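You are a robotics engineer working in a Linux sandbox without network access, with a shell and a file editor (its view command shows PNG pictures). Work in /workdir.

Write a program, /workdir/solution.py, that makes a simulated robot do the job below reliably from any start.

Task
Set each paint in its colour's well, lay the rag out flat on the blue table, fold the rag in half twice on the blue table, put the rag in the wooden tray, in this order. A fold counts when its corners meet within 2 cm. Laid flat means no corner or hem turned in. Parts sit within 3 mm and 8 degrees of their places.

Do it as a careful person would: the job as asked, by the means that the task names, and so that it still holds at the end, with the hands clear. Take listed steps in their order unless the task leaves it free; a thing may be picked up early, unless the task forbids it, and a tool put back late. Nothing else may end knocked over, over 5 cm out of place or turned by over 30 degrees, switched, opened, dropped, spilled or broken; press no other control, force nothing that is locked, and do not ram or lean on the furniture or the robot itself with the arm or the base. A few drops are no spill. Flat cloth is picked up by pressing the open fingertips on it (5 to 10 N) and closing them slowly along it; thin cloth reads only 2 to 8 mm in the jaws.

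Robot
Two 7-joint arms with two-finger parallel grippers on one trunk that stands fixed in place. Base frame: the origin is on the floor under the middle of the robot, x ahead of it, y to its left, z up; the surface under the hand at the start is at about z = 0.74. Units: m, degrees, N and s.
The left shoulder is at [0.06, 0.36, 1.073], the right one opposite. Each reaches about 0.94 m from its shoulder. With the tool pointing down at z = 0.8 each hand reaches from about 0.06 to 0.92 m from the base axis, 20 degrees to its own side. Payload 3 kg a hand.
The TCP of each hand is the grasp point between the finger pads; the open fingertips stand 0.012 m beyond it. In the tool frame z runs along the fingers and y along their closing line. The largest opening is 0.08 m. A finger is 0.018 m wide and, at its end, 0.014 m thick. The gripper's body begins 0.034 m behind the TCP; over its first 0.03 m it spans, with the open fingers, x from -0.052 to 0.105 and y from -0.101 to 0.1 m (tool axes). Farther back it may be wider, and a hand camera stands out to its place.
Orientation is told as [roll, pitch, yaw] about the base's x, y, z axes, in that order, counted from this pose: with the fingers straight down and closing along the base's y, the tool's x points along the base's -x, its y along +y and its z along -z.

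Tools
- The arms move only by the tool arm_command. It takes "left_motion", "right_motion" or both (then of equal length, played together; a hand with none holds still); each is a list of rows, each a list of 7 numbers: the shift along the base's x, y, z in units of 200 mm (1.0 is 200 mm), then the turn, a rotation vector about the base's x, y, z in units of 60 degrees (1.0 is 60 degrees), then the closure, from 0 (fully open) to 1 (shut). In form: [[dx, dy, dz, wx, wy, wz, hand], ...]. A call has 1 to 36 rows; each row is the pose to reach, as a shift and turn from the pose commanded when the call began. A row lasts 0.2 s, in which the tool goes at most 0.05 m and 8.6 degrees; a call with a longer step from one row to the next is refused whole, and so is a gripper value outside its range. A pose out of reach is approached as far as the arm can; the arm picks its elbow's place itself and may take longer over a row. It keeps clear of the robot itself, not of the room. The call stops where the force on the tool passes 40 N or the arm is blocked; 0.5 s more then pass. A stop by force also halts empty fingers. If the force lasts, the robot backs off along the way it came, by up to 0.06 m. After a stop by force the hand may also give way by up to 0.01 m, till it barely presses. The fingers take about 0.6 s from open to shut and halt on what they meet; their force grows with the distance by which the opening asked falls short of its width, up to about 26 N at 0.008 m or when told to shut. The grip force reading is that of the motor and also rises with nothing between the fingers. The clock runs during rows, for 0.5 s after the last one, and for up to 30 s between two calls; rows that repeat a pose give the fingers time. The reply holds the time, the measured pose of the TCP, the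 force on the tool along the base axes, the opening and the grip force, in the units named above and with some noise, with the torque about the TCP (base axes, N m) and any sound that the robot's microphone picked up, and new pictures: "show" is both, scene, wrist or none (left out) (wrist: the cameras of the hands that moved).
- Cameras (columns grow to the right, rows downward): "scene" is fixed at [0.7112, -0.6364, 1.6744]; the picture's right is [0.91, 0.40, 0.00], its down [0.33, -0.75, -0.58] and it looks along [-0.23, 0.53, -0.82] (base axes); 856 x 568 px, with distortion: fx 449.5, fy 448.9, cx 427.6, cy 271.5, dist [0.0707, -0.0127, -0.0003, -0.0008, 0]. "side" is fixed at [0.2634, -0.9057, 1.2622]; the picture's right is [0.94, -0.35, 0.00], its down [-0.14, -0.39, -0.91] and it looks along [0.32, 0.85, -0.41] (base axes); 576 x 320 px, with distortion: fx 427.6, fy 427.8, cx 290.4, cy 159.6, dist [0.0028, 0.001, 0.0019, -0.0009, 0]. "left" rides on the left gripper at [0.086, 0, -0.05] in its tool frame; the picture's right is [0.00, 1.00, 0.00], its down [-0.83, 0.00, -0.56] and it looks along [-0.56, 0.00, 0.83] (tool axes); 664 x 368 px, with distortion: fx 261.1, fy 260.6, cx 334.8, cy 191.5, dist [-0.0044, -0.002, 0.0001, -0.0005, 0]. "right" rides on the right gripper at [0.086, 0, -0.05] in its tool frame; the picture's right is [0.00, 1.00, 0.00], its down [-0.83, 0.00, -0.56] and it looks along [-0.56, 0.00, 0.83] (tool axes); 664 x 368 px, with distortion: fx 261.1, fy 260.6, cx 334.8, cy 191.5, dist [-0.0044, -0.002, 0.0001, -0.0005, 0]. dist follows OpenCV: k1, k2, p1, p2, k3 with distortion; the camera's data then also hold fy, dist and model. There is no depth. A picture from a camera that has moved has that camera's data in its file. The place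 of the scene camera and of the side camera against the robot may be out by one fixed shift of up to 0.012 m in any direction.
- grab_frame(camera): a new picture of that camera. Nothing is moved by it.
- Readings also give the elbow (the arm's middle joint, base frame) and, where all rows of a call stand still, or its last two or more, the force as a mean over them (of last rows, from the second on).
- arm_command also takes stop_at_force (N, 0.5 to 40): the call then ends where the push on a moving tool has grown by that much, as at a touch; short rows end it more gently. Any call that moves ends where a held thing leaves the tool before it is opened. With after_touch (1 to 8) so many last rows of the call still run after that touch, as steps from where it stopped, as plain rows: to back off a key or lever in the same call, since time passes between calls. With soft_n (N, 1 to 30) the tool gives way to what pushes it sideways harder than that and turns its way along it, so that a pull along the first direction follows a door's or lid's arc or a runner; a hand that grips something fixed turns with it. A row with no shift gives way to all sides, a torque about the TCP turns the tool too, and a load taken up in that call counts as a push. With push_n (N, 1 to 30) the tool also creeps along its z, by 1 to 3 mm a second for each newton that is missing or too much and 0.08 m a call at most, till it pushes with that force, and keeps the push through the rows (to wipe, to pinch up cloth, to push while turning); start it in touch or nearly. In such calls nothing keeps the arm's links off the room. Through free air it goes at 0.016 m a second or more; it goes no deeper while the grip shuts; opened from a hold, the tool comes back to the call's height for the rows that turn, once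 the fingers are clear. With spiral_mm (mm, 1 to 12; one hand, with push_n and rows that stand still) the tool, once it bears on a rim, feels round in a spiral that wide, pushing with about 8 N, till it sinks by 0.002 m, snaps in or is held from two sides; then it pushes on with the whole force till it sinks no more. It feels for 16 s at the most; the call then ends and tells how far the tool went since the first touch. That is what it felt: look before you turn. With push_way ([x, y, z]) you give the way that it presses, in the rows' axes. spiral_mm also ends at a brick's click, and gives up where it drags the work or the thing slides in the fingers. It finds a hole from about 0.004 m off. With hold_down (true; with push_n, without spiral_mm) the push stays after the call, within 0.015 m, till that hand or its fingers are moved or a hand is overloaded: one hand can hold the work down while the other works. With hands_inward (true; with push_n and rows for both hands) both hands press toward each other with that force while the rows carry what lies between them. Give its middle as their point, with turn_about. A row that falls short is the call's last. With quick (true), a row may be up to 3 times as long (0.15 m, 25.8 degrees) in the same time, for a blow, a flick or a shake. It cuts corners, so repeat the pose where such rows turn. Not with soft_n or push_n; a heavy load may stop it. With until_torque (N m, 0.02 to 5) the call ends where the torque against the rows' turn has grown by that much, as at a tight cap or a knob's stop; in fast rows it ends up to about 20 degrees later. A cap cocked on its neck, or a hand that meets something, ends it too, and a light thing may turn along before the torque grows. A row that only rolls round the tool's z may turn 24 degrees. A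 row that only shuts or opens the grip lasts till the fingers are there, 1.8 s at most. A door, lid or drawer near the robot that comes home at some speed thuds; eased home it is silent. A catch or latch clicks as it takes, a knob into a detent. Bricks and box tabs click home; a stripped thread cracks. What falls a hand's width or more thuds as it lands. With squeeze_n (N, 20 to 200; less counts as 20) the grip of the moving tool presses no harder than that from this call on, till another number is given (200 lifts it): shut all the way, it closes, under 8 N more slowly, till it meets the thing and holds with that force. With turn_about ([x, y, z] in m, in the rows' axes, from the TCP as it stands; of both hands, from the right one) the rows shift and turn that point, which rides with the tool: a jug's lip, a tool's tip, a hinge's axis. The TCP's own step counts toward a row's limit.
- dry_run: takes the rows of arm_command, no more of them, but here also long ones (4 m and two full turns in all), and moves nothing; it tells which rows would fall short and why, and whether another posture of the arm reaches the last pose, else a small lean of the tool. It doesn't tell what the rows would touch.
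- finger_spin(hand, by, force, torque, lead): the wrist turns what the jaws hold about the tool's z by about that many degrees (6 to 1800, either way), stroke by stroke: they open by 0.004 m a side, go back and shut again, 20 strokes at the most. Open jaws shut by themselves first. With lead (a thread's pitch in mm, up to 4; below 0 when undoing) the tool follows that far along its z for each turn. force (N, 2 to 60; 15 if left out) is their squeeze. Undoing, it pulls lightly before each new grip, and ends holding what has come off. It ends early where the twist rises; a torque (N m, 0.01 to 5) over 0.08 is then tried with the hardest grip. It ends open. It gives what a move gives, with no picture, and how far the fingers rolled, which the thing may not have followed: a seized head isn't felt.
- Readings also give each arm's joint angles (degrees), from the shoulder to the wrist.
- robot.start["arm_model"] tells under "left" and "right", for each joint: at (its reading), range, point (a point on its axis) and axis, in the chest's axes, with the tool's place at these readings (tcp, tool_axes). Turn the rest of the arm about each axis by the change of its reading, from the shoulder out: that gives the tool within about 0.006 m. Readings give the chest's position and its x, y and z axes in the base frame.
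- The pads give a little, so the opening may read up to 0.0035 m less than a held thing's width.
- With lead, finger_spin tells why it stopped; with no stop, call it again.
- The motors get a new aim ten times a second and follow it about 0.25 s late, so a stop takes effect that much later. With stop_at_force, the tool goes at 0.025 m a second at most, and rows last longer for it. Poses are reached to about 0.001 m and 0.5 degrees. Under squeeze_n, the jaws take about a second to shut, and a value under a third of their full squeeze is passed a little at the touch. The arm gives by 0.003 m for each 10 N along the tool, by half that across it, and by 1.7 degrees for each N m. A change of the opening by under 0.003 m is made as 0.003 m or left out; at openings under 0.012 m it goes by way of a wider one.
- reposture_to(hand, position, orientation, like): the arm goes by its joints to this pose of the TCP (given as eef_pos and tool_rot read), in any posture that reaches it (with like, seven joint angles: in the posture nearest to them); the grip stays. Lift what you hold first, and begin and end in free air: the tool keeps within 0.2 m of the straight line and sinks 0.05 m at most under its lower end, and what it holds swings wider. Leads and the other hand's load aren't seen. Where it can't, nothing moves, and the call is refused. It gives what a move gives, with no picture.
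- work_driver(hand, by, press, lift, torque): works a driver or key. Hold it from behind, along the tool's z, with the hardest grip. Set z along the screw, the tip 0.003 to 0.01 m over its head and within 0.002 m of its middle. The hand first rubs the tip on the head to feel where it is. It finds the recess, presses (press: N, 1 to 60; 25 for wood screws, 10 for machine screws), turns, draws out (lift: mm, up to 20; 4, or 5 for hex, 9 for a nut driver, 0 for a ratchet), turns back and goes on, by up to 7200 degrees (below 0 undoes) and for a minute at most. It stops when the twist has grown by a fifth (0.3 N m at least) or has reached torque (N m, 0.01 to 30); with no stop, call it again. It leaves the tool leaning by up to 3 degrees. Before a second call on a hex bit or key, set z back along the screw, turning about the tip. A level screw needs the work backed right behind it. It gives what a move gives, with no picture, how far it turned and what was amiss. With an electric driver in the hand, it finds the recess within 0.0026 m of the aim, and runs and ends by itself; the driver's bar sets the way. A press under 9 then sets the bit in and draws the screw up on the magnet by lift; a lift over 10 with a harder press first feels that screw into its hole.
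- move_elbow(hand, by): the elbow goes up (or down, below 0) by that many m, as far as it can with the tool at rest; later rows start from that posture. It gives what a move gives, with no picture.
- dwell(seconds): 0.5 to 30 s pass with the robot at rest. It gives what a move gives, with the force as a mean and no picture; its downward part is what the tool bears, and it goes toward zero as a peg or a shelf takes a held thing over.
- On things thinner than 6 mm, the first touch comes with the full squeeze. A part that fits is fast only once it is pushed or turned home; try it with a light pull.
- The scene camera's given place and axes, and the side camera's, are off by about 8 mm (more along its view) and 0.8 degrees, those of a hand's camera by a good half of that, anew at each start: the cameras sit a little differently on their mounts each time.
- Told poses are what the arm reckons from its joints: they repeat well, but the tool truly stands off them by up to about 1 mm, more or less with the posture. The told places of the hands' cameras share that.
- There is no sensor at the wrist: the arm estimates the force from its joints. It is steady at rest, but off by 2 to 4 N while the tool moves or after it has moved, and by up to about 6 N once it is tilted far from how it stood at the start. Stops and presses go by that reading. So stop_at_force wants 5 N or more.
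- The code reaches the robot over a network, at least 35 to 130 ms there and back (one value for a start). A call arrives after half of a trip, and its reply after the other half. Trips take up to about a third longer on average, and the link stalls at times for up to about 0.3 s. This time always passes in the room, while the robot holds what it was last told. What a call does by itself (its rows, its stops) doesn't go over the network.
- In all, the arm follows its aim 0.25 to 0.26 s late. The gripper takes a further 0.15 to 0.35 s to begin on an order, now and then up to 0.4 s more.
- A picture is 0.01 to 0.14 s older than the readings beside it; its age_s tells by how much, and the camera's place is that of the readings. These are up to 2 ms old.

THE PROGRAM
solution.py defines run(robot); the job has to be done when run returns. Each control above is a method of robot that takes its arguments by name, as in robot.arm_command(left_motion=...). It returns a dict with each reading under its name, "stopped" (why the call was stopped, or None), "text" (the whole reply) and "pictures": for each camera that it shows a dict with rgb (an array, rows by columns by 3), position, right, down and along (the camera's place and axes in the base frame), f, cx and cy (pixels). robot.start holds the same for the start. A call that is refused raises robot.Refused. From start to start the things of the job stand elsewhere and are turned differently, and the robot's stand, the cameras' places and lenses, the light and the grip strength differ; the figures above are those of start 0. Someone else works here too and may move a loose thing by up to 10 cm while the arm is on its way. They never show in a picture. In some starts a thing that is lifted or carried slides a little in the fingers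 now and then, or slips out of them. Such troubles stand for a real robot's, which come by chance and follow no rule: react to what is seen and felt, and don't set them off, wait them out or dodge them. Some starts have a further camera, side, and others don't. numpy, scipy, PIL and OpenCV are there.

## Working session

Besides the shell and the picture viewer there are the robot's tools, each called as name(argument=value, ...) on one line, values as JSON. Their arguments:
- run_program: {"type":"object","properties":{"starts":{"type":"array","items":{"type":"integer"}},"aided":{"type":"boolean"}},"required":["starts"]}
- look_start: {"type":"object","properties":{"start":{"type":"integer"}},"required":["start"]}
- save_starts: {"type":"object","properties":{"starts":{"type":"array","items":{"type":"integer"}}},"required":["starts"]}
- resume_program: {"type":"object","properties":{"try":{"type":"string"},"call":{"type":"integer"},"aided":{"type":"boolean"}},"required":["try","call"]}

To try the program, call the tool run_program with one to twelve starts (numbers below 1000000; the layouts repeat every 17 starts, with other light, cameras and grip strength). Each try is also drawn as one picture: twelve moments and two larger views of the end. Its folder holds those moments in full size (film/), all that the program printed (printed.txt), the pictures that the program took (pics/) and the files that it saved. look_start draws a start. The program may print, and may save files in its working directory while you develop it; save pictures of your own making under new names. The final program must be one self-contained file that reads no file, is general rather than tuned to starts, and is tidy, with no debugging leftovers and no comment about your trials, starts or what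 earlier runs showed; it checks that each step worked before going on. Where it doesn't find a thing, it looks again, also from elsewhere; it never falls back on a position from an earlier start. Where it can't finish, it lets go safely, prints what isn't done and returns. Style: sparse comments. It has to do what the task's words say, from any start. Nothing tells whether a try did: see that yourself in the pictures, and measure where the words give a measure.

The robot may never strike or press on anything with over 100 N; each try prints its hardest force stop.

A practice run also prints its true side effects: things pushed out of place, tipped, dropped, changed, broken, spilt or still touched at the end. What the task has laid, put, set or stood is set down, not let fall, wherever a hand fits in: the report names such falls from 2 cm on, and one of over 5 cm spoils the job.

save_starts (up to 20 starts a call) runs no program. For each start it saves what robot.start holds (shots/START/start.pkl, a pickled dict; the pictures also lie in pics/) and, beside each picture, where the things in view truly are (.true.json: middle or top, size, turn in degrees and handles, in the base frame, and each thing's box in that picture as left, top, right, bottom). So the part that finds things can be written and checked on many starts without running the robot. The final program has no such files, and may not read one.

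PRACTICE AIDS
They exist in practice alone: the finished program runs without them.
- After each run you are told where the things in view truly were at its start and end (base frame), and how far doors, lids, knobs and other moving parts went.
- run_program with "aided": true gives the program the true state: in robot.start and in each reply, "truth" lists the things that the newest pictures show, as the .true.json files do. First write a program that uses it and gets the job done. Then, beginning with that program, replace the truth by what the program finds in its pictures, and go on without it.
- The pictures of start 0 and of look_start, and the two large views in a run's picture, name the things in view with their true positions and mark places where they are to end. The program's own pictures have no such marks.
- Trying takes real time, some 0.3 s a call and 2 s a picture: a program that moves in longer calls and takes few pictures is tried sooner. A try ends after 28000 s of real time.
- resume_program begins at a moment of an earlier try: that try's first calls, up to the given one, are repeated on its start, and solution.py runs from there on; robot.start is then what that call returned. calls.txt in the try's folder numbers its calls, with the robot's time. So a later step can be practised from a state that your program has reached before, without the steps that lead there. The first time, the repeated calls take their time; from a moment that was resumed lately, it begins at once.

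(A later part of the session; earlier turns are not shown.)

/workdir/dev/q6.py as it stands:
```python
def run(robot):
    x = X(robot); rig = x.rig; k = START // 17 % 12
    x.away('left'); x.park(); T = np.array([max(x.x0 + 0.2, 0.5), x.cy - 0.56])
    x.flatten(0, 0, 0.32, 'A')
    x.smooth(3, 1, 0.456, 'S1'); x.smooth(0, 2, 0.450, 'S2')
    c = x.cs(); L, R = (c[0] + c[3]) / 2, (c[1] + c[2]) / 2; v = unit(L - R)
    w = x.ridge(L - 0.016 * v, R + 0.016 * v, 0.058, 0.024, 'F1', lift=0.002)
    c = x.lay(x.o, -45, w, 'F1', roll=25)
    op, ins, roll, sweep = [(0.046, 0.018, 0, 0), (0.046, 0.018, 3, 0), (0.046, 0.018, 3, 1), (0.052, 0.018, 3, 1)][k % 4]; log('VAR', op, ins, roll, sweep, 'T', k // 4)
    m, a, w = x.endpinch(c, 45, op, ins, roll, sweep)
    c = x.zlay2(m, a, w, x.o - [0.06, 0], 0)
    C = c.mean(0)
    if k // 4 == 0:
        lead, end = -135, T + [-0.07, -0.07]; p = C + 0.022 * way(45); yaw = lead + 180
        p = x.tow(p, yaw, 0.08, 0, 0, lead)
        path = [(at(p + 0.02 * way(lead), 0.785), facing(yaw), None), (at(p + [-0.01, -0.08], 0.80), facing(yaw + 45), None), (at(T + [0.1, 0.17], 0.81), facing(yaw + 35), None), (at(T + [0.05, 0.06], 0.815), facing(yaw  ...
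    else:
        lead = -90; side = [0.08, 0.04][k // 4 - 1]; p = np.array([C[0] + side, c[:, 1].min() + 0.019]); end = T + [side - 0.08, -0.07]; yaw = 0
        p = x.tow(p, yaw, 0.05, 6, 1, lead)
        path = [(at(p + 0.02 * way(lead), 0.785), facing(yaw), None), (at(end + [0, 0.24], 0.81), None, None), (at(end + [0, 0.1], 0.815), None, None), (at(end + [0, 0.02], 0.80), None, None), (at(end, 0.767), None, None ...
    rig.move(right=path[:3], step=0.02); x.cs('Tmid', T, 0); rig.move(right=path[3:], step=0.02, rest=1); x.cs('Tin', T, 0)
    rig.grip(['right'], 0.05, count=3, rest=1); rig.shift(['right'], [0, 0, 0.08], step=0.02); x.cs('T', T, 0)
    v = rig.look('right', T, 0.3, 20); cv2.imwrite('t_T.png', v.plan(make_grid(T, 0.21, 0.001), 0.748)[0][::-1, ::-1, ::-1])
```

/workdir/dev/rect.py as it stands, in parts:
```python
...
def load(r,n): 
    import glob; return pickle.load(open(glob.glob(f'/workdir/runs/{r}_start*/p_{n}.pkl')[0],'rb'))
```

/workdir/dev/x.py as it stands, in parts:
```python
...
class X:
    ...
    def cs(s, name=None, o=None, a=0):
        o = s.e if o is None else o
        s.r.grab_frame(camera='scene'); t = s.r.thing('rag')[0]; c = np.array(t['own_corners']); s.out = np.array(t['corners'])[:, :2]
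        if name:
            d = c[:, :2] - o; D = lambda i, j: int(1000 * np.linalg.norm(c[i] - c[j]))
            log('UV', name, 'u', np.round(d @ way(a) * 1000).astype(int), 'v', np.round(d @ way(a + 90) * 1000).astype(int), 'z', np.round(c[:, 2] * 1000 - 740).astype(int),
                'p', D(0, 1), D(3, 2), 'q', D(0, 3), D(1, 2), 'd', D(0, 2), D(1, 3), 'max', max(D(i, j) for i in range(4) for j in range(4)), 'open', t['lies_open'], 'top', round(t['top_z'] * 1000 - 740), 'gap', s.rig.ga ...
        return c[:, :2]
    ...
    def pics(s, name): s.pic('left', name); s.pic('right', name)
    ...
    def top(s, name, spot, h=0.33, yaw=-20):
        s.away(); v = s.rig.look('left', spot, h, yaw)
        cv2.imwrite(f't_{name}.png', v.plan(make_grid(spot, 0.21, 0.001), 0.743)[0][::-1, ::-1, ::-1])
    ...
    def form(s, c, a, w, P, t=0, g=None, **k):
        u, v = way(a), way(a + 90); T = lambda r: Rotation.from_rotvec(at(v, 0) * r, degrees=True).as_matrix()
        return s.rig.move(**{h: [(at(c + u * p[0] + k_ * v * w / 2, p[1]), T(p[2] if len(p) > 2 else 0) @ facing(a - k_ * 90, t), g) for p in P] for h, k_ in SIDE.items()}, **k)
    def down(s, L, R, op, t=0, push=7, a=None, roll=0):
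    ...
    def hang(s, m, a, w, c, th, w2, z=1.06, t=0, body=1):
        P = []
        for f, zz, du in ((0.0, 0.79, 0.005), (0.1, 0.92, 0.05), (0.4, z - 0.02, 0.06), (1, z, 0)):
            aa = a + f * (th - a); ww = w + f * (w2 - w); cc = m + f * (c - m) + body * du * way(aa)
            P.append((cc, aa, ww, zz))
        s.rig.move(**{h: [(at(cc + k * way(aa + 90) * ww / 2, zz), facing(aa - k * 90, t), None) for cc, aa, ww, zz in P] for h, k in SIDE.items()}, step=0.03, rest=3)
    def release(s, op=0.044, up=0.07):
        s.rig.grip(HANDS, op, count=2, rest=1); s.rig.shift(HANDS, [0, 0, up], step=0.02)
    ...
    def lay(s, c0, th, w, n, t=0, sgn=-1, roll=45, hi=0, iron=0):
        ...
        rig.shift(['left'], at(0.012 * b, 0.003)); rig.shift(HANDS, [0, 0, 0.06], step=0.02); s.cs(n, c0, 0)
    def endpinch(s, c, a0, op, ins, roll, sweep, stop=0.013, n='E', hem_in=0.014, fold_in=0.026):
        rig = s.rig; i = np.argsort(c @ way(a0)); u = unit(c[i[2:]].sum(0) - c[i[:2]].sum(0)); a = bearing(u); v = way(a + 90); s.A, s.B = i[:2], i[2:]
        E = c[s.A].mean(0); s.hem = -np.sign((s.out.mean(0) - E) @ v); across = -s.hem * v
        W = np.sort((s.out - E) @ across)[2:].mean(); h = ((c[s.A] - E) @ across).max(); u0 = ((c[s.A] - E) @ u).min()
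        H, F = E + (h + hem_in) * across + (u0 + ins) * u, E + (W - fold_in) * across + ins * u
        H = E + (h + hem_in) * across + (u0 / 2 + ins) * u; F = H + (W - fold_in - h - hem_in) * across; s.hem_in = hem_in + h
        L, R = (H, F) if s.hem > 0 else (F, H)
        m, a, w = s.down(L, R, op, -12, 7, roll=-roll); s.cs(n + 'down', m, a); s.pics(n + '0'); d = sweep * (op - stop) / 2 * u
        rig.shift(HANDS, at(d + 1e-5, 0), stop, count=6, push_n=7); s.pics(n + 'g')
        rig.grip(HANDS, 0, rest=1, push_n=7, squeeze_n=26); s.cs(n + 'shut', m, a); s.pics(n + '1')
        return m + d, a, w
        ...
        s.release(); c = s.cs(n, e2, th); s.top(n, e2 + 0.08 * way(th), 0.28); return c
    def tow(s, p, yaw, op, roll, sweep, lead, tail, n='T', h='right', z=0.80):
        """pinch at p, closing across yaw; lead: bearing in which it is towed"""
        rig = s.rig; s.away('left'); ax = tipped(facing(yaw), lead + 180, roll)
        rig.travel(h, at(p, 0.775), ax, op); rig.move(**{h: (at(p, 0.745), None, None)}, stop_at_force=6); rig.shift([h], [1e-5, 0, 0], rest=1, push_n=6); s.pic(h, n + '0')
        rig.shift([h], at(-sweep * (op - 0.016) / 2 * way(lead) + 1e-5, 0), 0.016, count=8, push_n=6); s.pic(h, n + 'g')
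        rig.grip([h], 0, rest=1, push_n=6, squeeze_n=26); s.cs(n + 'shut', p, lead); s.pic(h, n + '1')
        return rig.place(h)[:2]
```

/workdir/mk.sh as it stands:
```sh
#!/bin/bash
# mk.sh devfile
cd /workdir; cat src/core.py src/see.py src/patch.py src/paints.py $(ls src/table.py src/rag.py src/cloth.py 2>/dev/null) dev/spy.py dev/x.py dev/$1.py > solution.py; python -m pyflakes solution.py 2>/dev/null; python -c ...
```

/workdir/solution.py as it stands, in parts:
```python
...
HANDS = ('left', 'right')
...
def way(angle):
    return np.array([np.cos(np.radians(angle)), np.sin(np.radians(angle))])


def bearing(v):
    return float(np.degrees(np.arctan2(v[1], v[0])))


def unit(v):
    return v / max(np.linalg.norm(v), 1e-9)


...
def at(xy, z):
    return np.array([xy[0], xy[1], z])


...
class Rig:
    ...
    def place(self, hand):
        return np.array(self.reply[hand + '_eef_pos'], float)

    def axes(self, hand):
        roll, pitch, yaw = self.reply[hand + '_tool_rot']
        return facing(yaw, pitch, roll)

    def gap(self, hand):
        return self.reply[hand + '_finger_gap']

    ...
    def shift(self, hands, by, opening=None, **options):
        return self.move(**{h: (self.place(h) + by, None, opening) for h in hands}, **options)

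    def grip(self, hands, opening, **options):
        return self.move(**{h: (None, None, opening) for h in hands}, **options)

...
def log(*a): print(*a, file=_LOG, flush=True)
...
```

View /workdir/dev/a.png

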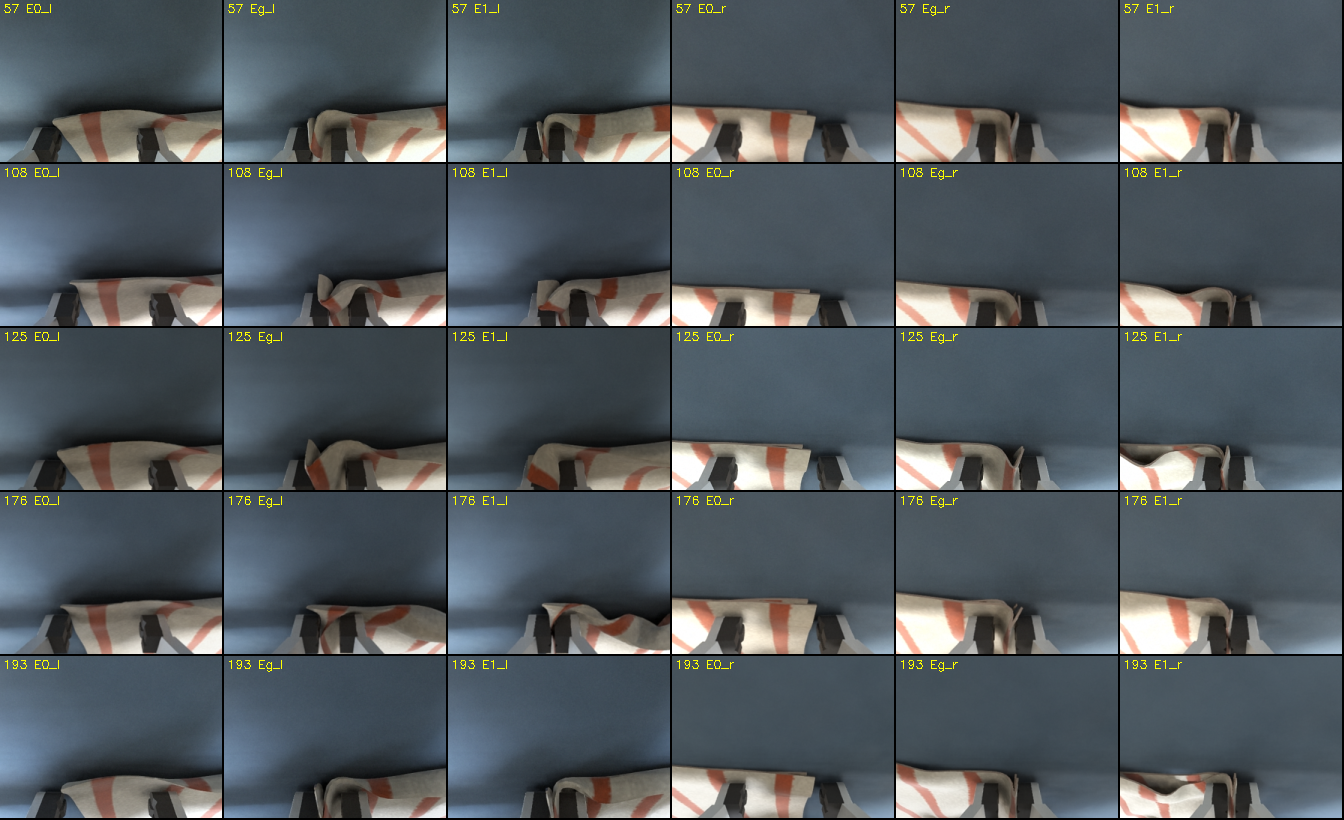

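```bash
cd /workdir
python - <<'E'
s=open('dev/x.py').read()
s=s.replace("def tow(s, p, yaw, op, roll, sweep, lead, tail,","def tow(s, p, yaw, op, roll, sweep, lead,")
a=s.index("    def endpinch"); b=s.index("    def tow")
s=s[:a]+'''    def endpinch(s, c, a0, inner, outer=0.006, roll=3, lift=0, n='E', hem_in=0.014, fold_in=0.026):
        rig = s.rig; i = np.argsort(c @ way(a0)); u = unit(c[i[2:]].sum(0) - c[i[:2]].sum(0)); a = bearing(u); v = way(a + 90); s.A, s.B = i[:2], i[2:]
        E = c[s.A].mean(0); s.hem = -np.sign((s.out.mean(0) - E) @ v); across = -s.hem * v
        W = np.sort((s.out - E) @ across)[2:].mean(); h = ((c[s.A] - E) @ across).max(); u0 = ((c[s.A] - E) @ u).min() - outer
        op = inner - u0; stop = inner - 0.031
        H = E + (h + hem_in) * across + (u0 + inner) / 2 * u; F = H + (W - fold_in - h - hem_in) * across; s.hem_in = hem_in + h
        L, R = (H, F) if s.hem > 0 else (F, H)
        m, a, w = s.down(L, R, op, -12, 7, roll=-roll); s.cs(n + 'down', m, a); s.pics(n + '0'); d = (op - stop) / 2 * u
        rig.shift(HANDS, at(d, 0), stop, count=6, push_n=7); s.pics(n + 'g')
        if lift: rig.shift(HANDS, [0, 0, lift + 0.005]); rig.grip(HANDS, 0, squeeze_n=26)
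        else: rig.grip(HANDS, 0, rest=1, push_n=7, squeeze_n=26)
        s.cs(n + 'shut', m, a); s.pics(n + '1')
        return m + d, a, w
    def zlay2(s, m, a, w, e, th, n='F2', t=-12, off=0.028, roll=0):
        s.hang(m, a, w, e - 0.06 * way(th), th, w, z=1.07, t=t); s.cs(n + 'hang0', e, th); r = roll; dz = -0.008 * r / 45
        s.form(e, th, w, [(-0.05, 1.06 + dz, r)], t, rest=2); s.cs(n + 'hang', e, th)
        s.form(e, th, w, [(-0.03, 1.031 + dz, r), (0.04, 1.018 + dz, r), (0.095, 0.985 + dz, r), (0.145, 0.935, r * 0.7)], t, step=0.02, rest=1); s.cs(n + 'skim', e, th)
        s.form(e, th, w, [(0.18, 0.892, 0)], t, step=0.02, rest=1)
        c = s.cs(n + 'half', e, th); s.pics(n + 'half')
        e2 = c[s.B].mean(0) - s.hem * (w / 2 + s.hem_in) * way(th + 90)
        s.form(e2, th, w, [(0.13, 0.875), (0.085, 0.84), (0.055, 0.80), (off + 0.01, 0.778)], t, step=0.02, rest=1)
        c = s.cs(n + 'near', e2, th); s.pics(n + 'near')
        e2 = c[s.B].mean(0) - s.hem * (w / 2 + s.hem_in) * way(th + 90)
        s.form(e2, th, w, [(off, 0.764)], t, step=0.02, rest=1); s.cs(n + 'down', e2, th)
        s.release(); c = s.cs(n, e2, th); s.top(n, e2 + 0.08 * way(th), 0.28); return c
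'''+s[b:]
open('dev/x.py','w').write(s)
s=open('dev/q6.py').read()
s=s.replace("x.lay(x.o, -45,","x.lay(x.o, -55,")
a=s.index("    op, ins, roll"); b=s.index("    C = c.mean")
s=s[:a]+'''    inner, lift = [(0.044, 0), (0.048, 0), (0.044, 0.002), (0.048, 0.002)][k % 4]; roll = [25, 45, 60][k % 3]; log('VAR', inner, lift, roll, 'T', k // 4)
    m, a, w = x.endpinch(c, 35, inner, lift=lift)
    c = x.zlay2(m, a, w, x.o - [0.06, 0], 0, roll=roll)
'''+s[b:]
open('dev/q7.py','w').write(s)
E
cat > dev/dry.py <<'E'
"""runs solution.run against a fake robot to catch plain errors"""
import sys, os, json, glob, pickle, numpy as np, runpy, tempfile
from scipy.spatial.transform import Rotation as R
src=sys.argv[1]; truths=sorted(glob.glob(f'/workdir/runs/{src}/truth_*.json'), key=lambda f:int(f.split('_')[-1][:-5]))
start=pickle.load(open('/workdir/shots/6/start.pkl','rb')); code='/workdir/solution.py'
class Robot:
    class Refused(Exception): pass
    def __init__(s): s.start=dict(start); s.st=dict(start); s.n=0; s.start['truth']=json.load(open(truths[0]))
    def rep(s):
        s.n+=1; t=[f for f in truths if int(f.split('_')[-1][:-5])<=s.n] or truths[:1]
        return dict(s.st, stopped=None, text='', truth=json.load(open(t[-1])))
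    def arm_command(s,**k):
        for h in ('left','right'):
            if h+'_motion' in k:
                m=np.array(k[h+'_motion']); assert len(m)<=36; d=np.diff(np.r_[np.zeros((1,7)),m],axis=0)
                assert np.linalg.norm(d[:,:3],axis=1).max()*0.2<=0.0501,(s.n,d)
                s.st[h+'_eef_pos']=list(np.array(s.st[h+'_eef_pos'])+m[-1,:3]*0.2)
                s.st[h+'_tool_rot']=list((R.from_rotvec(m[-1,3:6]*60,degrees=True)*R.from_euler('xyz',s.st[h+'_tool_rot'],degrees=True)).as_euler('xyz',degrees=True))
                s.st[h+'_finger_gap']=max(0.003,0.08*(1-m[-1,6]))
        return s.rep()
    def grab_frame(s,camera): return s.rep()
    def move_elbow(s,**k): return s.rep()
    def dwell(s,**k): return s.rep()
for k in sys.argv[2:]:
    d=tempfile.mkdtemp(suffix=f'_start{k}'); os.chdir(d); r=Robot(); runpy.run_path(code)['run'](r); print(k,'ok',r.n); os.system(f'rm -rf {d}')
E
./mk.sh q7; ls shots | head -30; python dev/dry.py 044_start193 6 193
```

```text
0
1
10
11
12
13
14
15
16
2
3
4
5
6
7
8
9
6 ok 148
193 ok 149
```

run_program(starts=[6,23,40,57,74,91,108,125,142,159,176,193], aided=true)

```text
start 6: the program ran to its end; ended at 198 s after 148 calls; force stops 0; side effects: cloth tray was pushed out of place; picture: runs/045_start6/film.png
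truly, at the start (base frame, m): enamel palette middle [0.499, 0.372, 0.745], turned 59.0 degrees; paint pan middle [0.314, 0.455, 0.751], turned -86.0 degrees; paint pan middle [0.321, 0.362, 0.751], turned -81.0 degrees; paint pan middle [0.307, 0.547, 0.751], turned -91.0 degrees; paint pan middle [0.31, 0.501, 0.751], turned -81.0 degrees; paint pan middle [0.317, 0.408, 0.751], turned -91.0 degrees; rag middle [0.467, 0.144, 0.75], its own corners [[0.326, 0.244, 0.741], [0.329, 0.07, 0.744], [0.614, 0.023, 0.741], [0.604, 0.235, 0.741]], 59% lying open; blue table top [0.595, 0.14, 0.74], turned 90.0 degrees; cloth tray top [0.512, -0.154, 0.745], turned -74.0 degrees; wooden tray middle [0.512, -0.154, 0.755], turned -74.0 degrees; grey paint tray middle [0.314, 0.455, 0.745], turned -86.0 degrees
truly, at the end (base frame, m): enamel palette middle [0.499, 0.372, 0.745], turned 59.0 degrees; paint pan middle [0.314, 0.455, 0.751], turned -86.0 degrees; paint pan middle [0.321, 0.362, 0.751], turned -81.0 degrees; paint pan middle [0.307, 0.547, 0.751], turned -91.0 degrees; paint pan middle [0.31, 0.501, 0.751], turned -81.0 degrees; paint pan middle [0.317, 0.408, 0.751], turned -91.0 degrees; rag middle [0.485, -0.435, 0.759], its own corners [[0.406, -0.511, 0.756], [0.419, -0.5, 0.777], [0.413, -0.51, 0.776], [0.444, -0.502, 0.746]], 22% lying open; blue table top [0.595, 0.14, 0.74], turned 90.0 degrees; cloth tray top [0.5, -0.418, 0.745], turned -90.0 degrees; wooden tray middle [0.5, -0.418, 0.755], turned -90.0 degrees; grey paint tray middle [0.314, 0.455, 0.745], turned -86.0 degrees

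start 23: the program ran to its end; ended at 216 s after 148 calls; force stops 0; side effects: cloth tray was pushed out of place; picture: runs/045_start23/film.png
truly, at the start (base frame, m): enamel palette middle [0.499, 0.372, 0.745], turned 59.0 degrees; paint pan middle [0.314, 0.455, 0.751], turned -86.0 degrees; paint pan middle [0.32, 0.362, 0.751], turned -81.0 degrees; paint pan middle [0.307, 0.548, 0.751], turned -91.0 degrees; paint pan middle [0.31, 0.501, 0.751], turned -81.0 degrees; paint pan middle [0.317, 0.409, 0.751], turned -91.0 degrees; rag middle [0.467, 0.144, 0.75], its own corners [[0.325, 0.244, 0.741], [0.329, 0.07, 0.744], [0.614, 0.023, 0.741], [0.604, 0.236, 0.741]], 59% lying open; blue table top [0.595, 0.14, 0.74], turned 90.0 degrees; cloth tray top [0.512, -0.154, 0.745], turned -74.0 degrees; wooden tray middle [0.512, -0.154, 0.755], turned -74.0 degrees; grey paint tray middle [0.314, 0.455, 0.745], turned -86.0 degrees
truly, at the end (base frame, m): enamel palette middle [0.499, 0.372, 0.745], turned 59.0 degrees; paint pan middle [0.314, 0.455, 0.751], turned -86.0 degrees; paint pan middle [0.32, 0.362, 0.751], turned -81.0 degrees; paint pan middle [0.307, 0.548, 0.751], turned -91.0 degrees; paint pan middle [0.31, 0.501, 0.751], turned -81.0 degrees; paint pan middle [0.317, 0.409, 0.751], turned -91.0 degrees; rag middle [0.47, -0.426, 0.758], its own corners [[0.397, -0.489, 0.748], [0.418, -0.499, 0.763], [0.414, -0.507, 0.764], [0.415, -0.497, 0.763]], 23% lying open; blue table top [0.595, 0.14, 0.74], turned 90.0 degrees; cloth tray top [0.501, -0.418, 0.745], turned -90.0 degrees; wooden tray middle [0.501, -0.418, 0.755], turned -90.0 degrees; grey paint tray middle [0.314, 0.455, 0.745], turned -86.0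 degrees

start 40: the program ran to its end; ended at 212 s after 149 calls; force stops 0; side effects: cloth tray was pushed out of place; picture: runs/045_start40/film.png
truly, at the start (base frame, m): enamel palette middle [0.499, 0.372, 0.745], turned 59.0 degrees; paint pan middle [0.314, 0.455, 0.751], turned -86.0 degrees; paint pan middle [0.32, 0.362, 0.751], turned -81.0 degrees; paint pan middle [0.307, 0.548, 0.751], turned -91.0 degrees; paint pan middle [0.31, 0.501, 0.751], turned -81.0 degrees; paint pan middle [0.317, 0.409, 0.751], turned -91.0 degrees; rag middle [0.467, 0.144, 0.75], its own corners [[0.325, 0.244, 0.741], [0.329, 0.07, 0.744], [0.614, 0.023, 0.741], [0.604, 0.236, 0.741]], 59% lying open; blue table top [0.595, 0.14, 0.74], turned 90.0 degrees; cloth tray top [0.512, -0.154, 0.745], turned -74.0 degrees; wooden tray middle [0.512, -0.154, 0.755], turned -74.0 degrees; grey paint tray middle [0.314, 0.455, 0.745], turned -86.0 degrees
truly, at the end (base frame, m): enamel palette middle [0.499, 0.372, 0.745], turned 59.0 degrees; paint pan middle [0.314, 0.455, 0.751], turned -86.0 degrees; paint pan middle [0.32, 0.362, 0.751], turned -81.0 degrees; paint pan middle [0.307, 0.548, 0.751], turned -91.0 degrees; paint pan middle [0.31, 0.501, 0.751], turned -81.0 degrees; paint pan middle [0.317, 0.409, 0.751], turned -91.0 degrees; rag middle [0.473, -0.429, 0.758], its own corners [[0.411, -0.506, 0.762], [0.43, -0.502, 0.759], [0.406, -0.508, 0.76], [0.412, -0.496, 0.746]], 21% lying open; blue table top [0.595, 0.14, 0.74], turned 90.0 degrees; cloth tray top [0.501, -0.418, 0.745], turned -90.0 degrees; wooden tray middle [0.501, -0.418, 0.755], turned -90.0 degrees; grey paint tray middle [0.314, 0.455, 0.745], turned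 -86.0 degrees

start 57: the program ran to its end; ended at 206 s after 149 calls; force stops 0; side effects: cloth tray was pushed out of place; picture: runs/045_start57/film.png
truly, at the start (base frame, m): enamel palette middle [0.499, 0.372, 0.745], turned 59.0 degrees; paint pan middle [0.314, 0.455, 0.751], turned -86.0 degrees; paint pan middle [0.321, 0.362, 0.751], turned -81.0 degrees; paint pan middle [0.307, 0.547, 0.751], turned -91.0 degrees; paint pan middle [0.31, 0.501, 0.751], turned -81.0 degrees; paint pan middle [0.317, 0.408, 0.751], turned -91.0 degrees; rag middle [0.467, 0.144, 0.75], its own corners [[0.326, 0.244, 0.741], [0.329, 0.07, 0.744], [0.614, 0.023, 0.741], [0.604, 0.235, 0.741]], 59% lying open; blue table top [0.595, 0.14, 0.74], turned 90.0 degrees; cloth tray top [0.512, -0.154, 0.745], turned -74.0 degrees; wooden tray middle [0.512, -0.154, 0.755], turned -74.0 degrees; grey paint tray middle [0.314, 0.455, 0.745], turned -86.0 degrees
truly, at the end (base frame, m): enamel palette middle [0.499, 0.372, 0.745], turned 59.0 degrees; paint pan middle [0.314, 0.455, 0.751], turned -86.0 degrees; paint pan middle [0.321, 0.362, 0.751], turned -81.0 degrees; paint pan middle [0.307, 0.547, 0.751], turned -91.0 degrees; paint pan middle [0.31, 0.501, 0.751], turned -81.0 degrees; paint pan middle [0.317, 0.408, 0.751], turned -91.0 degrees; rag middle [0.475, -0.428, 0.76], its own corners [[0.421, -0.518, 0.748], [0.412, -0.498, 0.757], [0.406, -0.504, 0.764], [0.435, -0.509, 0.746]], 18% lying open; blue table top [0.595, 0.14, 0.74], turned 90.0 degrees; cloth tray top [0.5, -0.419, 0.745], turned -90.0 degrees; wooden tray middle [0.5, -0.419, 0.755], turned -90.0 degrees; grey paint tray middle [0.314, 0.455, 0.745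], turned -86.0 degrees

start 74: the program ran to its end; ended at 211 s after 148 calls; force stops 0; side effects: cloth tray was pushed out of place; picture: runs/045_start74/film.png
truly, at the start (base frame, m): enamel palette middle [0.499, 0.372, 0.745], turned 59.0 degrees; paint pan middle [0.314, 0.455, 0.751], turned -86.0 degrees; paint pan middle [0.321, 0.362, 0.751], turned -81.0 degrees; paint pan middle [0.307, 0.547, 0.751], turned -91.0 degrees; paint pan middle [0.31, 0.501, 0.751], turned -81.0 degrees; paint pan middle [0.317, 0.408, 0.751], turned -91.0 degrees; rag middle [0.467, 0.144, 0.75], its own corners [[0.326, 0.244, 0.741], [0.329, 0.07, 0.744], [0.614, 0.023, 0.741], [0.604, 0.235, 0.741]], 59% lying open; blue table top [0.595, 0.14, 0.74], turned 90.0 degrees; cloth tray top [0.512, -0.154, 0.745], turned -74.0 degrees; wooden tray middle [0.512, -0.154, 0.755], turned -74.0 degrees; grey paint tray middle [0.314, 0.455, 0.745], turned -86.0 degrees
truly, at the end (base frame, m): enamel palette middle [0.499, 0.372, 0.745], turned 59.0 degrees; paint pan middle [0.314, 0.455, 0.751], turned -86.0 degrees; paint pan middle [0.321, 0.362, 0.751], turned -81.0 degrees; paint pan middle [0.307, 0.547, 0.751], turned -91.0 degrees; paint pan middle [0.31, 0.501, 0.751], turned -81.0 degrees; paint pan middle [0.317, 0.408, 0.751], turned -91.0 degrees; rag middle [0.478, -0.429, 0.754], its own corners [[0.439, -0.422, 0.746], [0.453, -0.485, 0.748], [0.46, -0.486, 0.746], [0.462, -0.488, 0.746]], 25% lying open; blue table top [0.595, 0.14, 0.74], turned 90.0 degrees; cloth tray top [0.499, -0.419, 0.745], turned -90.0 degrees; wooden tray middle [0.499, -0.419, 0.755], turned -90.0 degrees; grey paint tray middle [0.314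, 0.455, 0.745], turned -86.0 degrees

start 91: the program ran to its end; ended at 200 s after 148 calls; force stops 0; side effects: cloth tray was pushed out of place; picture: runs/045_start91/film.png
truly, at the start (base frame, m): enamel palette middle [0.499, 0.372, 0.745], turned 59.0 degrees; paint pan middle [0.314, 0.455, 0.751], turned -86.0 degrees; paint pan middle [0.32, 0.362, 0.751], turned -81.0 degrees; paint pan middle [0.307, 0.548, 0.751], turned -91.0 degrees; paint pan middle [0.31, 0.501, 0.751], turned -81.0 degrees; paint pan middle [0.317, 0.409, 0.751], turned -91.0 degrees; rag middle [0.467, 0.144, 0.75], its own corners [[0.325, 0.244, 0.741], [0.329, 0.07, 0.744], [0.614, 0.023, 0.741], [0.604, 0.236, 0.741]], 59% lying open; blue table top [0.595, 0.14, 0.74], turned 90.0 degrees; cloth tray top [0.512, -0.154, 0.745], turned -74.0 degrees; wooden tray middle [0.512, -0.154, 0.755], turned -74.0 degrees; grey paint tray middle [0.314, 0.455, 0.745], turned -86.0 degrees
truly, at the end (base frame, m): enamel palette middle [0.499, 0.372, 0.745], turned 59.0 degrees; paint pan middle [0.314, 0.455, 0.751], turned -86.0 degrees; paint pan middle [0.32, 0.362, 0.751], turned -81.0 degrees; paint pan middle [0.307, 0.548, 0.751], turned -91.0 degrees; paint pan middle [0.31, 0.501, 0.751], turned -81.0 degrees; paint pan middle [0.317, 0.409, 0.751], turned -91.0 degrees; rag middle [0.497, -0.437, 0.752], its own corners [[0.401, -0.488, 0.746], [0.418, -0.5, 0.748], [0.413, -0.507, 0.747], [0.427, -0.497, 0.751]], 27% lying open; blue table top [0.595, 0.14, 0.74], turned 90.0 degrees; cloth tray top [0.5, -0.418, 0.745], turned -90.0 degrees; wooden tray middle [0.5, -0.418, 0.755], turned -90.0 degrees; grey paint tray middle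 [0.314, 0.455, 0.745], turned -86.0 degrees

start 108: the program ran to its end; ended at 206 s after 149 calls; force stops 0; side effects: cloth tray was pushed out of place; picture: runs/045_start108/film.png
truly, at the start (base frame, m): enamel palette middle [0.499, 0.372, 0.745], turned 59.0 degrees; paint pan middle [0.314, 0.455, 0.751], turned -86.0 degrees; paint pan middle [0.32, 0.362, 0.751], turned -81.0 degrees; paint pan middle [0.307, 0.548, 0.751], turned -91.0 degrees; paint pan middle [0.31, 0.501, 0.751], turned -81.0 degrees; paint pan middle [0.317, 0.409, 0.751], turned -91.0 degrees; rag middle [0.467, 0.144, 0.75], its own corners [[0.325, 0.244, 0.741], [0.329, 0.07, 0.744], [0.614, 0.023, 0.741], [0.604, 0.236, 0.741]], 59% lying open; blue table top [0.595, 0.14, 0.74], turned 90.0 degrees; cloth tray top [0.512, -0.154, 0.745], turned -74.0 degrees; wooden tray middle [0.512, -0.154, 0.755], turned -74.0 degrees; grey paint tray middle [0.314, 0.455, 0.745], turned -86.0 degrees
truly, at the end (base frame, m): enamel palette middle [0.499, 0.372, 0.745], turned 59.0 degrees; paint pan middle [0.314, 0.455, 0.751], turned -86.0 degrees; paint pan middle [0.32, 0.362, 0.751], turned -81.0 degrees; paint pan middle [0.307, 0.548, 0.751], turned -91.0 degrees; paint pan middle [0.31, 0.501, 0.751], turned -81.0 degrees; paint pan middle [0.317, 0.409, 0.751], turned -91.0 degrees; rag middle [0.502, -0.402, 0.755], its own corners [[0.404, -0.344, 0.746], [0.479, -0.428, 0.746], [0.451, -0.466, 0.752], [0.419, -0.356, 0.746]], 31% lying open; blue table top [0.595, 0.14, 0.74], turned 90.0 degrees; cloth tray top [0.5, -0.419, 0.745], turned -90.0 degrees; wooden tray middle [0.5, -0.419, 0.755], turned -90.0 degrees; grey paint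 tray middle [0.314, 0.455, 0.745], turned -86.0 degrees

start 125: the program ran to its end; ended at 190 s after 149 calls; force stops 0; side effects: cloth tray was pushed out of place; picture: runs/045_start125/film.png
truly, at the start (base frame, m): enamel palette middle [0.499, 0.372, 0.745], turned 59.0 degrees; paint pan middle [0.314, 0.455, 0.751], turned -86.0 degrees; paint pan middle [0.32, 0.362, 0.751], turned -81.0 degrees; paint pan middle [0.307, 0.548, 0.751], turned -91.0 degrees; paint pan middle [0.31, 0.501, 0.751], turned -81.0 degrees; paint pan middle [0.317, 0.409, 0.751], turned -91.0 degrees; rag middle [0.467, 0.144, 0.75], its own corners [[0.325, 0.244, 0.741], [0.329, 0.07, 0.744], [0.614, 0.023, 0.741], [0.604, 0.236, 0.741]], 59% lying open; blue table top [0.595, 0.14, 0.74], turned 90.0 degrees; cloth tray top [0.512, -0.154, 0.745], turned -74.0 degrees; wooden tray middle [0.512, -0.154, 0.755], turned -74.0 degrees; grey paint tray middle [0.314, 0.455, 0.745], turned -86.0 degrees
truly, at the end (base frame, m): enamel palette middle [0.499, 0.372, 0.745], turned 59.0 degrees; paint pan middle [0.314, 0.455, 0.751], turned -86.0 degrees; paint pan middle [0.32, 0.362, 0.751], turned -81.0 degrees; paint pan middle [0.307, 0.548, 0.751], turned -91.0 degrees; paint pan middle [0.31, 0.501, 0.751], turned -81.0 degrees; paint pan middle [0.317, 0.409, 0.751], turned -91.0 degrees; rag middle [0.501, -0.436, 0.752], its own corners [[0.41, -0.451, 0.746], [0.434, -0.489, 0.746], [0.428, -0.496, 0.746], [0.5, -0.455, 0.746]], 26% lying open; blue table top [0.595, 0.14, 0.74], turned 90.0 degrees; cloth tray top [0.5, -0.418, 0.745], turned -90.0 degrees; wooden tray middle [0.5, -0.418, 0.755], turned -90.0 degrees; grey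 paint tray middle [0.314, 0.455, 0.745], turned -86.0 degrees

start 142: the program ran to its end; ended at 213 s after 148 calls; force stops 0; side effects: cloth tray was pushed out of place; picture: runs/045_start142/film.png
truly, at the start (base frame, m): enamel palette middle [0.499, 0.372, 0.745], turned 59.0 degrees; paint pan middle [0.314, 0.455, 0.751], turned -86.0 degrees; paint pan middle [0.32, 0.362, 0.751], turned -81.0 degrees; paint pan middle [0.307, 0.548, 0.751], turned -91.0 degrees; paint pan middle [0.31, 0.501, 0.751], turned -81.0 degrees; paint pan middle [0.317, 0.409, 0.751], turned -91.0 degrees; rag middle [0.467, 0.144, 0.75], its own corners [[0.325, 0.244, 0.741], [0.329, 0.07, 0.744], [0.614, 0.023, 0.741], [0.604, 0.236, 0.741]], 59% lying open; blue table top [0.595, 0.14, 0.74], turned 90.0 degrees; cloth tray top [0.512, -0.154, 0.745], turned -74.0 degrees; wooden tray middle [0.512, -0.154, 0.755], turned -74.0 degrees; grey paint tray middle [0.314, 0.455, 0.745], turned -86.0 degrees
truly, at the end (base frame, m): enamel palette middle [0.499, 0.372, 0.745], turned 59.0 degrees; paint pan middle [0.314, 0.455, 0.751], turned -86.0 degrees; paint pan middle [0.32, 0.362, 0.751], turned -81.0 degrees; paint pan middle [0.307, 0.548, 0.751], turned -91.0 degrees; paint pan middle [0.31, 0.501, 0.751], turned -81.0 degrees; paint pan middle [0.317, 0.409, 0.751], turned -91.0 degrees; rag middle [0.473, -0.426, 0.753], its own corners [[0.399, -0.502, 0.746], [0.425, -0.504, 0.746], [0.414, -0.515, 0.748], [0.43, -0.516, 0.759]], 28% lying open; blue table top [0.595, 0.14, 0.74], turned 90.0 degrees; cloth tray top [0.5, -0.419, 0.745], turned -90.0 degrees; wooden tray middle [0.5, -0.419, 0.755], turned -90.0 degrees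; grey paint tray middle [0.314, 0.455, 0.745], turned -86.0 degrees

start 159: the program ran to its end; ended at 186 s after 148 calls; force stops 0; side effects: cloth tray was pushed out of place; picture: runs/045_start159/film.png
truly, at the start (base frame, m): enamel palette middle [0.499, 0.372, 0.745], turned 59.0 degrees; paint pan middle [0.314, 0.455, 0.751], turned -86.0 degrees; paint pan middle [0.32, 0.362, 0.751], turned -81.0 degrees; paint pan middle [0.307, 0.548, 0.751], turned -91.0 degrees; paint pan middle [0.31, 0.501, 0.751], turned -81.0 degrees; paint pan middle [0.317, 0.409, 0.751], turned -91.0 degrees; rag middle [0.467, 0.144, 0.75], its own corners [[0.325, 0.244, 0.741], [0.329, 0.07, 0.744], [0.614, 0.023, 0.741], [0.604, 0.236, 0.741]], 59% lying open; blue table top [0.595, 0.14, 0.74], turned 90.0 degrees; cloth tray top [0.512, -0.154, 0.745], turned -74.0 degrees; wooden tray middle [0.512, -0.154, 0.755], turned -74.0 degrees; grey paint tray middle [0.314, 0.455, 0.745], turned -86.0 degrees
truly, at the end (base frame, m): enamel palette middle [0.499, 0.372, 0.745], turned 59.0 degrees; paint pan middle [0.314, 0.455, 0.751], turned -86.0 degrees; paint pan middle [0.32, 0.362, 0.751], turned -81.0 degrees; paint pan middle [0.307, 0.548, 0.751], turned -91.0 degrees; paint pan middle [0.31, 0.501, 0.751], turned -81.0 degrees; paint pan middle [0.317, 0.409, 0.751], turned -91.0 degrees; rag middle [0.487, -0.386, 0.755], its own corners [[0.413, -0.281, 0.758], [0.435, -0.526, 0.746], [0.422, -0.526, 0.746], [0.426, -0.291, 0.77]], 37% lying open; blue table top [0.595, 0.14, 0.74], turned 90.0 degrees; cloth tray top [0.5, -0.418, 0.745], turned -90.0 degrees; wooden tray middle [0.5, -0.418, 0.755], turned -90.0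 degrees; grey paint tray middle [0.314, 0.455, 0.745], turned -86.0 degrees

start 176: the program ran to its end; ended at 197 s after 149 calls; force stops 4, the hardest at 47 N; side effects: cloth tray was pushed out of place; picture: runs/045_start176/film.png
truly, at the start (base frame, m): enamel palette middle [0.499, 0.372, 0.745], turned 59.0 degrees; paint pan middle [0.314, 0.455, 0.751], turned -86.0 degrees; paint pan middle [0.321, 0.362, 0.751], turned -81.0 degrees; paint pan middle [0.307, 0.547, 0.751], turned -91.0 degrees; paint pan middle [0.31, 0.501, 0.751], turned -81.0 degrees; paint pan middle [0.317, 0.408, 0.751], turned -91.0 degrees; rag middle [0.467, 0.144, 0.75], its own corners [[0.326, 0.244, 0.741], [0.329, 0.07, 0.744], [0.614, 0.023, 0.741], [0.604, 0.235, 0.741]], 59% lying open; blue table top [0.595, 0.14, 0.74], turned 90.0 degrees; cloth tray top [0.512, -0.154, 0.745], turned -74.0 degrees; wooden tray middle [0.512, -0.154, 0.755], turned -74.0 degrees; grey paint tray middle [0.314, 0.455, 0.745], turned -86.0 degrees
truly, at the end (base frame, m): enamel palette middle [0.499, 0.372, 0.745], turned 59.0 degrees; paint pan middle [0.314, 0.455, 0.751], turned -86.0 degrees; paint pan middle [0.321, 0.362, 0.751], turned -81.0 degrees; paint pan middle [0.307, 0.547, 0.751], turned -91.0 degrees; paint pan middle [0.31, 0.501, 0.751], turned -81.0 degrees; paint pan middle [0.317, 0.408, 0.751], turned -91.0 degrees; rag middle [0.436, -0.437, 0.76], its own corners [[0.369, -0.398, 0.741], [0.523, -0.384, 0.755], [0.513, -0.399, 0.746], [0.361, -0.434, 0.741]], 24% lying open; blue table top [0.595, 0.14, 0.74], turned 90.0 degrees; cloth tray top [0.501, -0.417, 0.745], turned -90.0 degrees; wooden tray middle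 [0.501, -0.417, 0.755], turned -90.0 degrees; grey paint tray middle [0.314, 0.455, 0.745], turned -86.0 degrees

start 193: the program ran to its end; ended at 207 s after 149 calls; force stops 0; side effects: cloth tray was pushed out of place; picture: runs/045_start193/film.png
truly, at the start (base frame, m): enamel palette middle [0.499, 0.372, 0.745], turned 59.0 degrees; paint pan middle [0.314, 0.455, 0.751], turned -86.0 degrees; paint pan middle [0.32, 0.362, 0.751], turned -81.0 degrees; paint pan middle [0.307, 0.548, 0.751], turned -91.0 degrees; paint pan middle [0.31, 0.501, 0.751], turned -81.0 degrees; paint pan middle [0.317, 0.409, 0.751], turned -91.0 degrees; rag middle [0.467, 0.144, 0.75], its own corners [[0.325, 0.244, 0.741], [0.329, 0.07, 0.744], [0.614, 0.023, 0.741], [0.604, 0.236, 0.741]], 59% lying open; blue table top [0.595, 0.14, 0.74], turned 90.0 degrees; cloth tray top [0.512, -0.154, 0.745], turned -74.0 degrees; wooden tray middle [0.512, -0.154, 0.755], turned -74.0 degrees; grey paint tray middle [0.314, 0.455, 0.745], turned -86.0 degrees
truly, at the end (base frame, m): enamel palette middle [0.499, 0.372, 0.745], turned 59.0 degrees; paint pan middle [0.314, 0.455, 0.751], turned -86.0 degrees; paint pan middle [0.32, 0.362, 0.751], turned -81.0 degrees; paint pan middle [0.307, 0.548, 0.751], turned -91.0 degrees; paint pan middle [0.31, 0.501, 0.751], turned -81.0 degrees; paint pan middle [0.317, 0.409, 0.751], turned -91.0 degrees; rag middle [0.479, -0.43, 0.754], its own corners [[0.409, -0.513, 0.746], [0.431, -0.531, 0.746], [0.413, -0.512, 0.75], [0.436, -0.502, 0.749]], 26% lying open; blue table top [0.595, 0.14, 0.74], turned 90.0 degrees; cloth tray top [0.501, -0.419, 0.745], turned -90.0 degrees; wooden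 tray middle [0.501, -0.419, 0.755], turned -90.0 degrees; grey paint tray middle [0.314, 0.455, 0.745], turned -86.0 degrees
```

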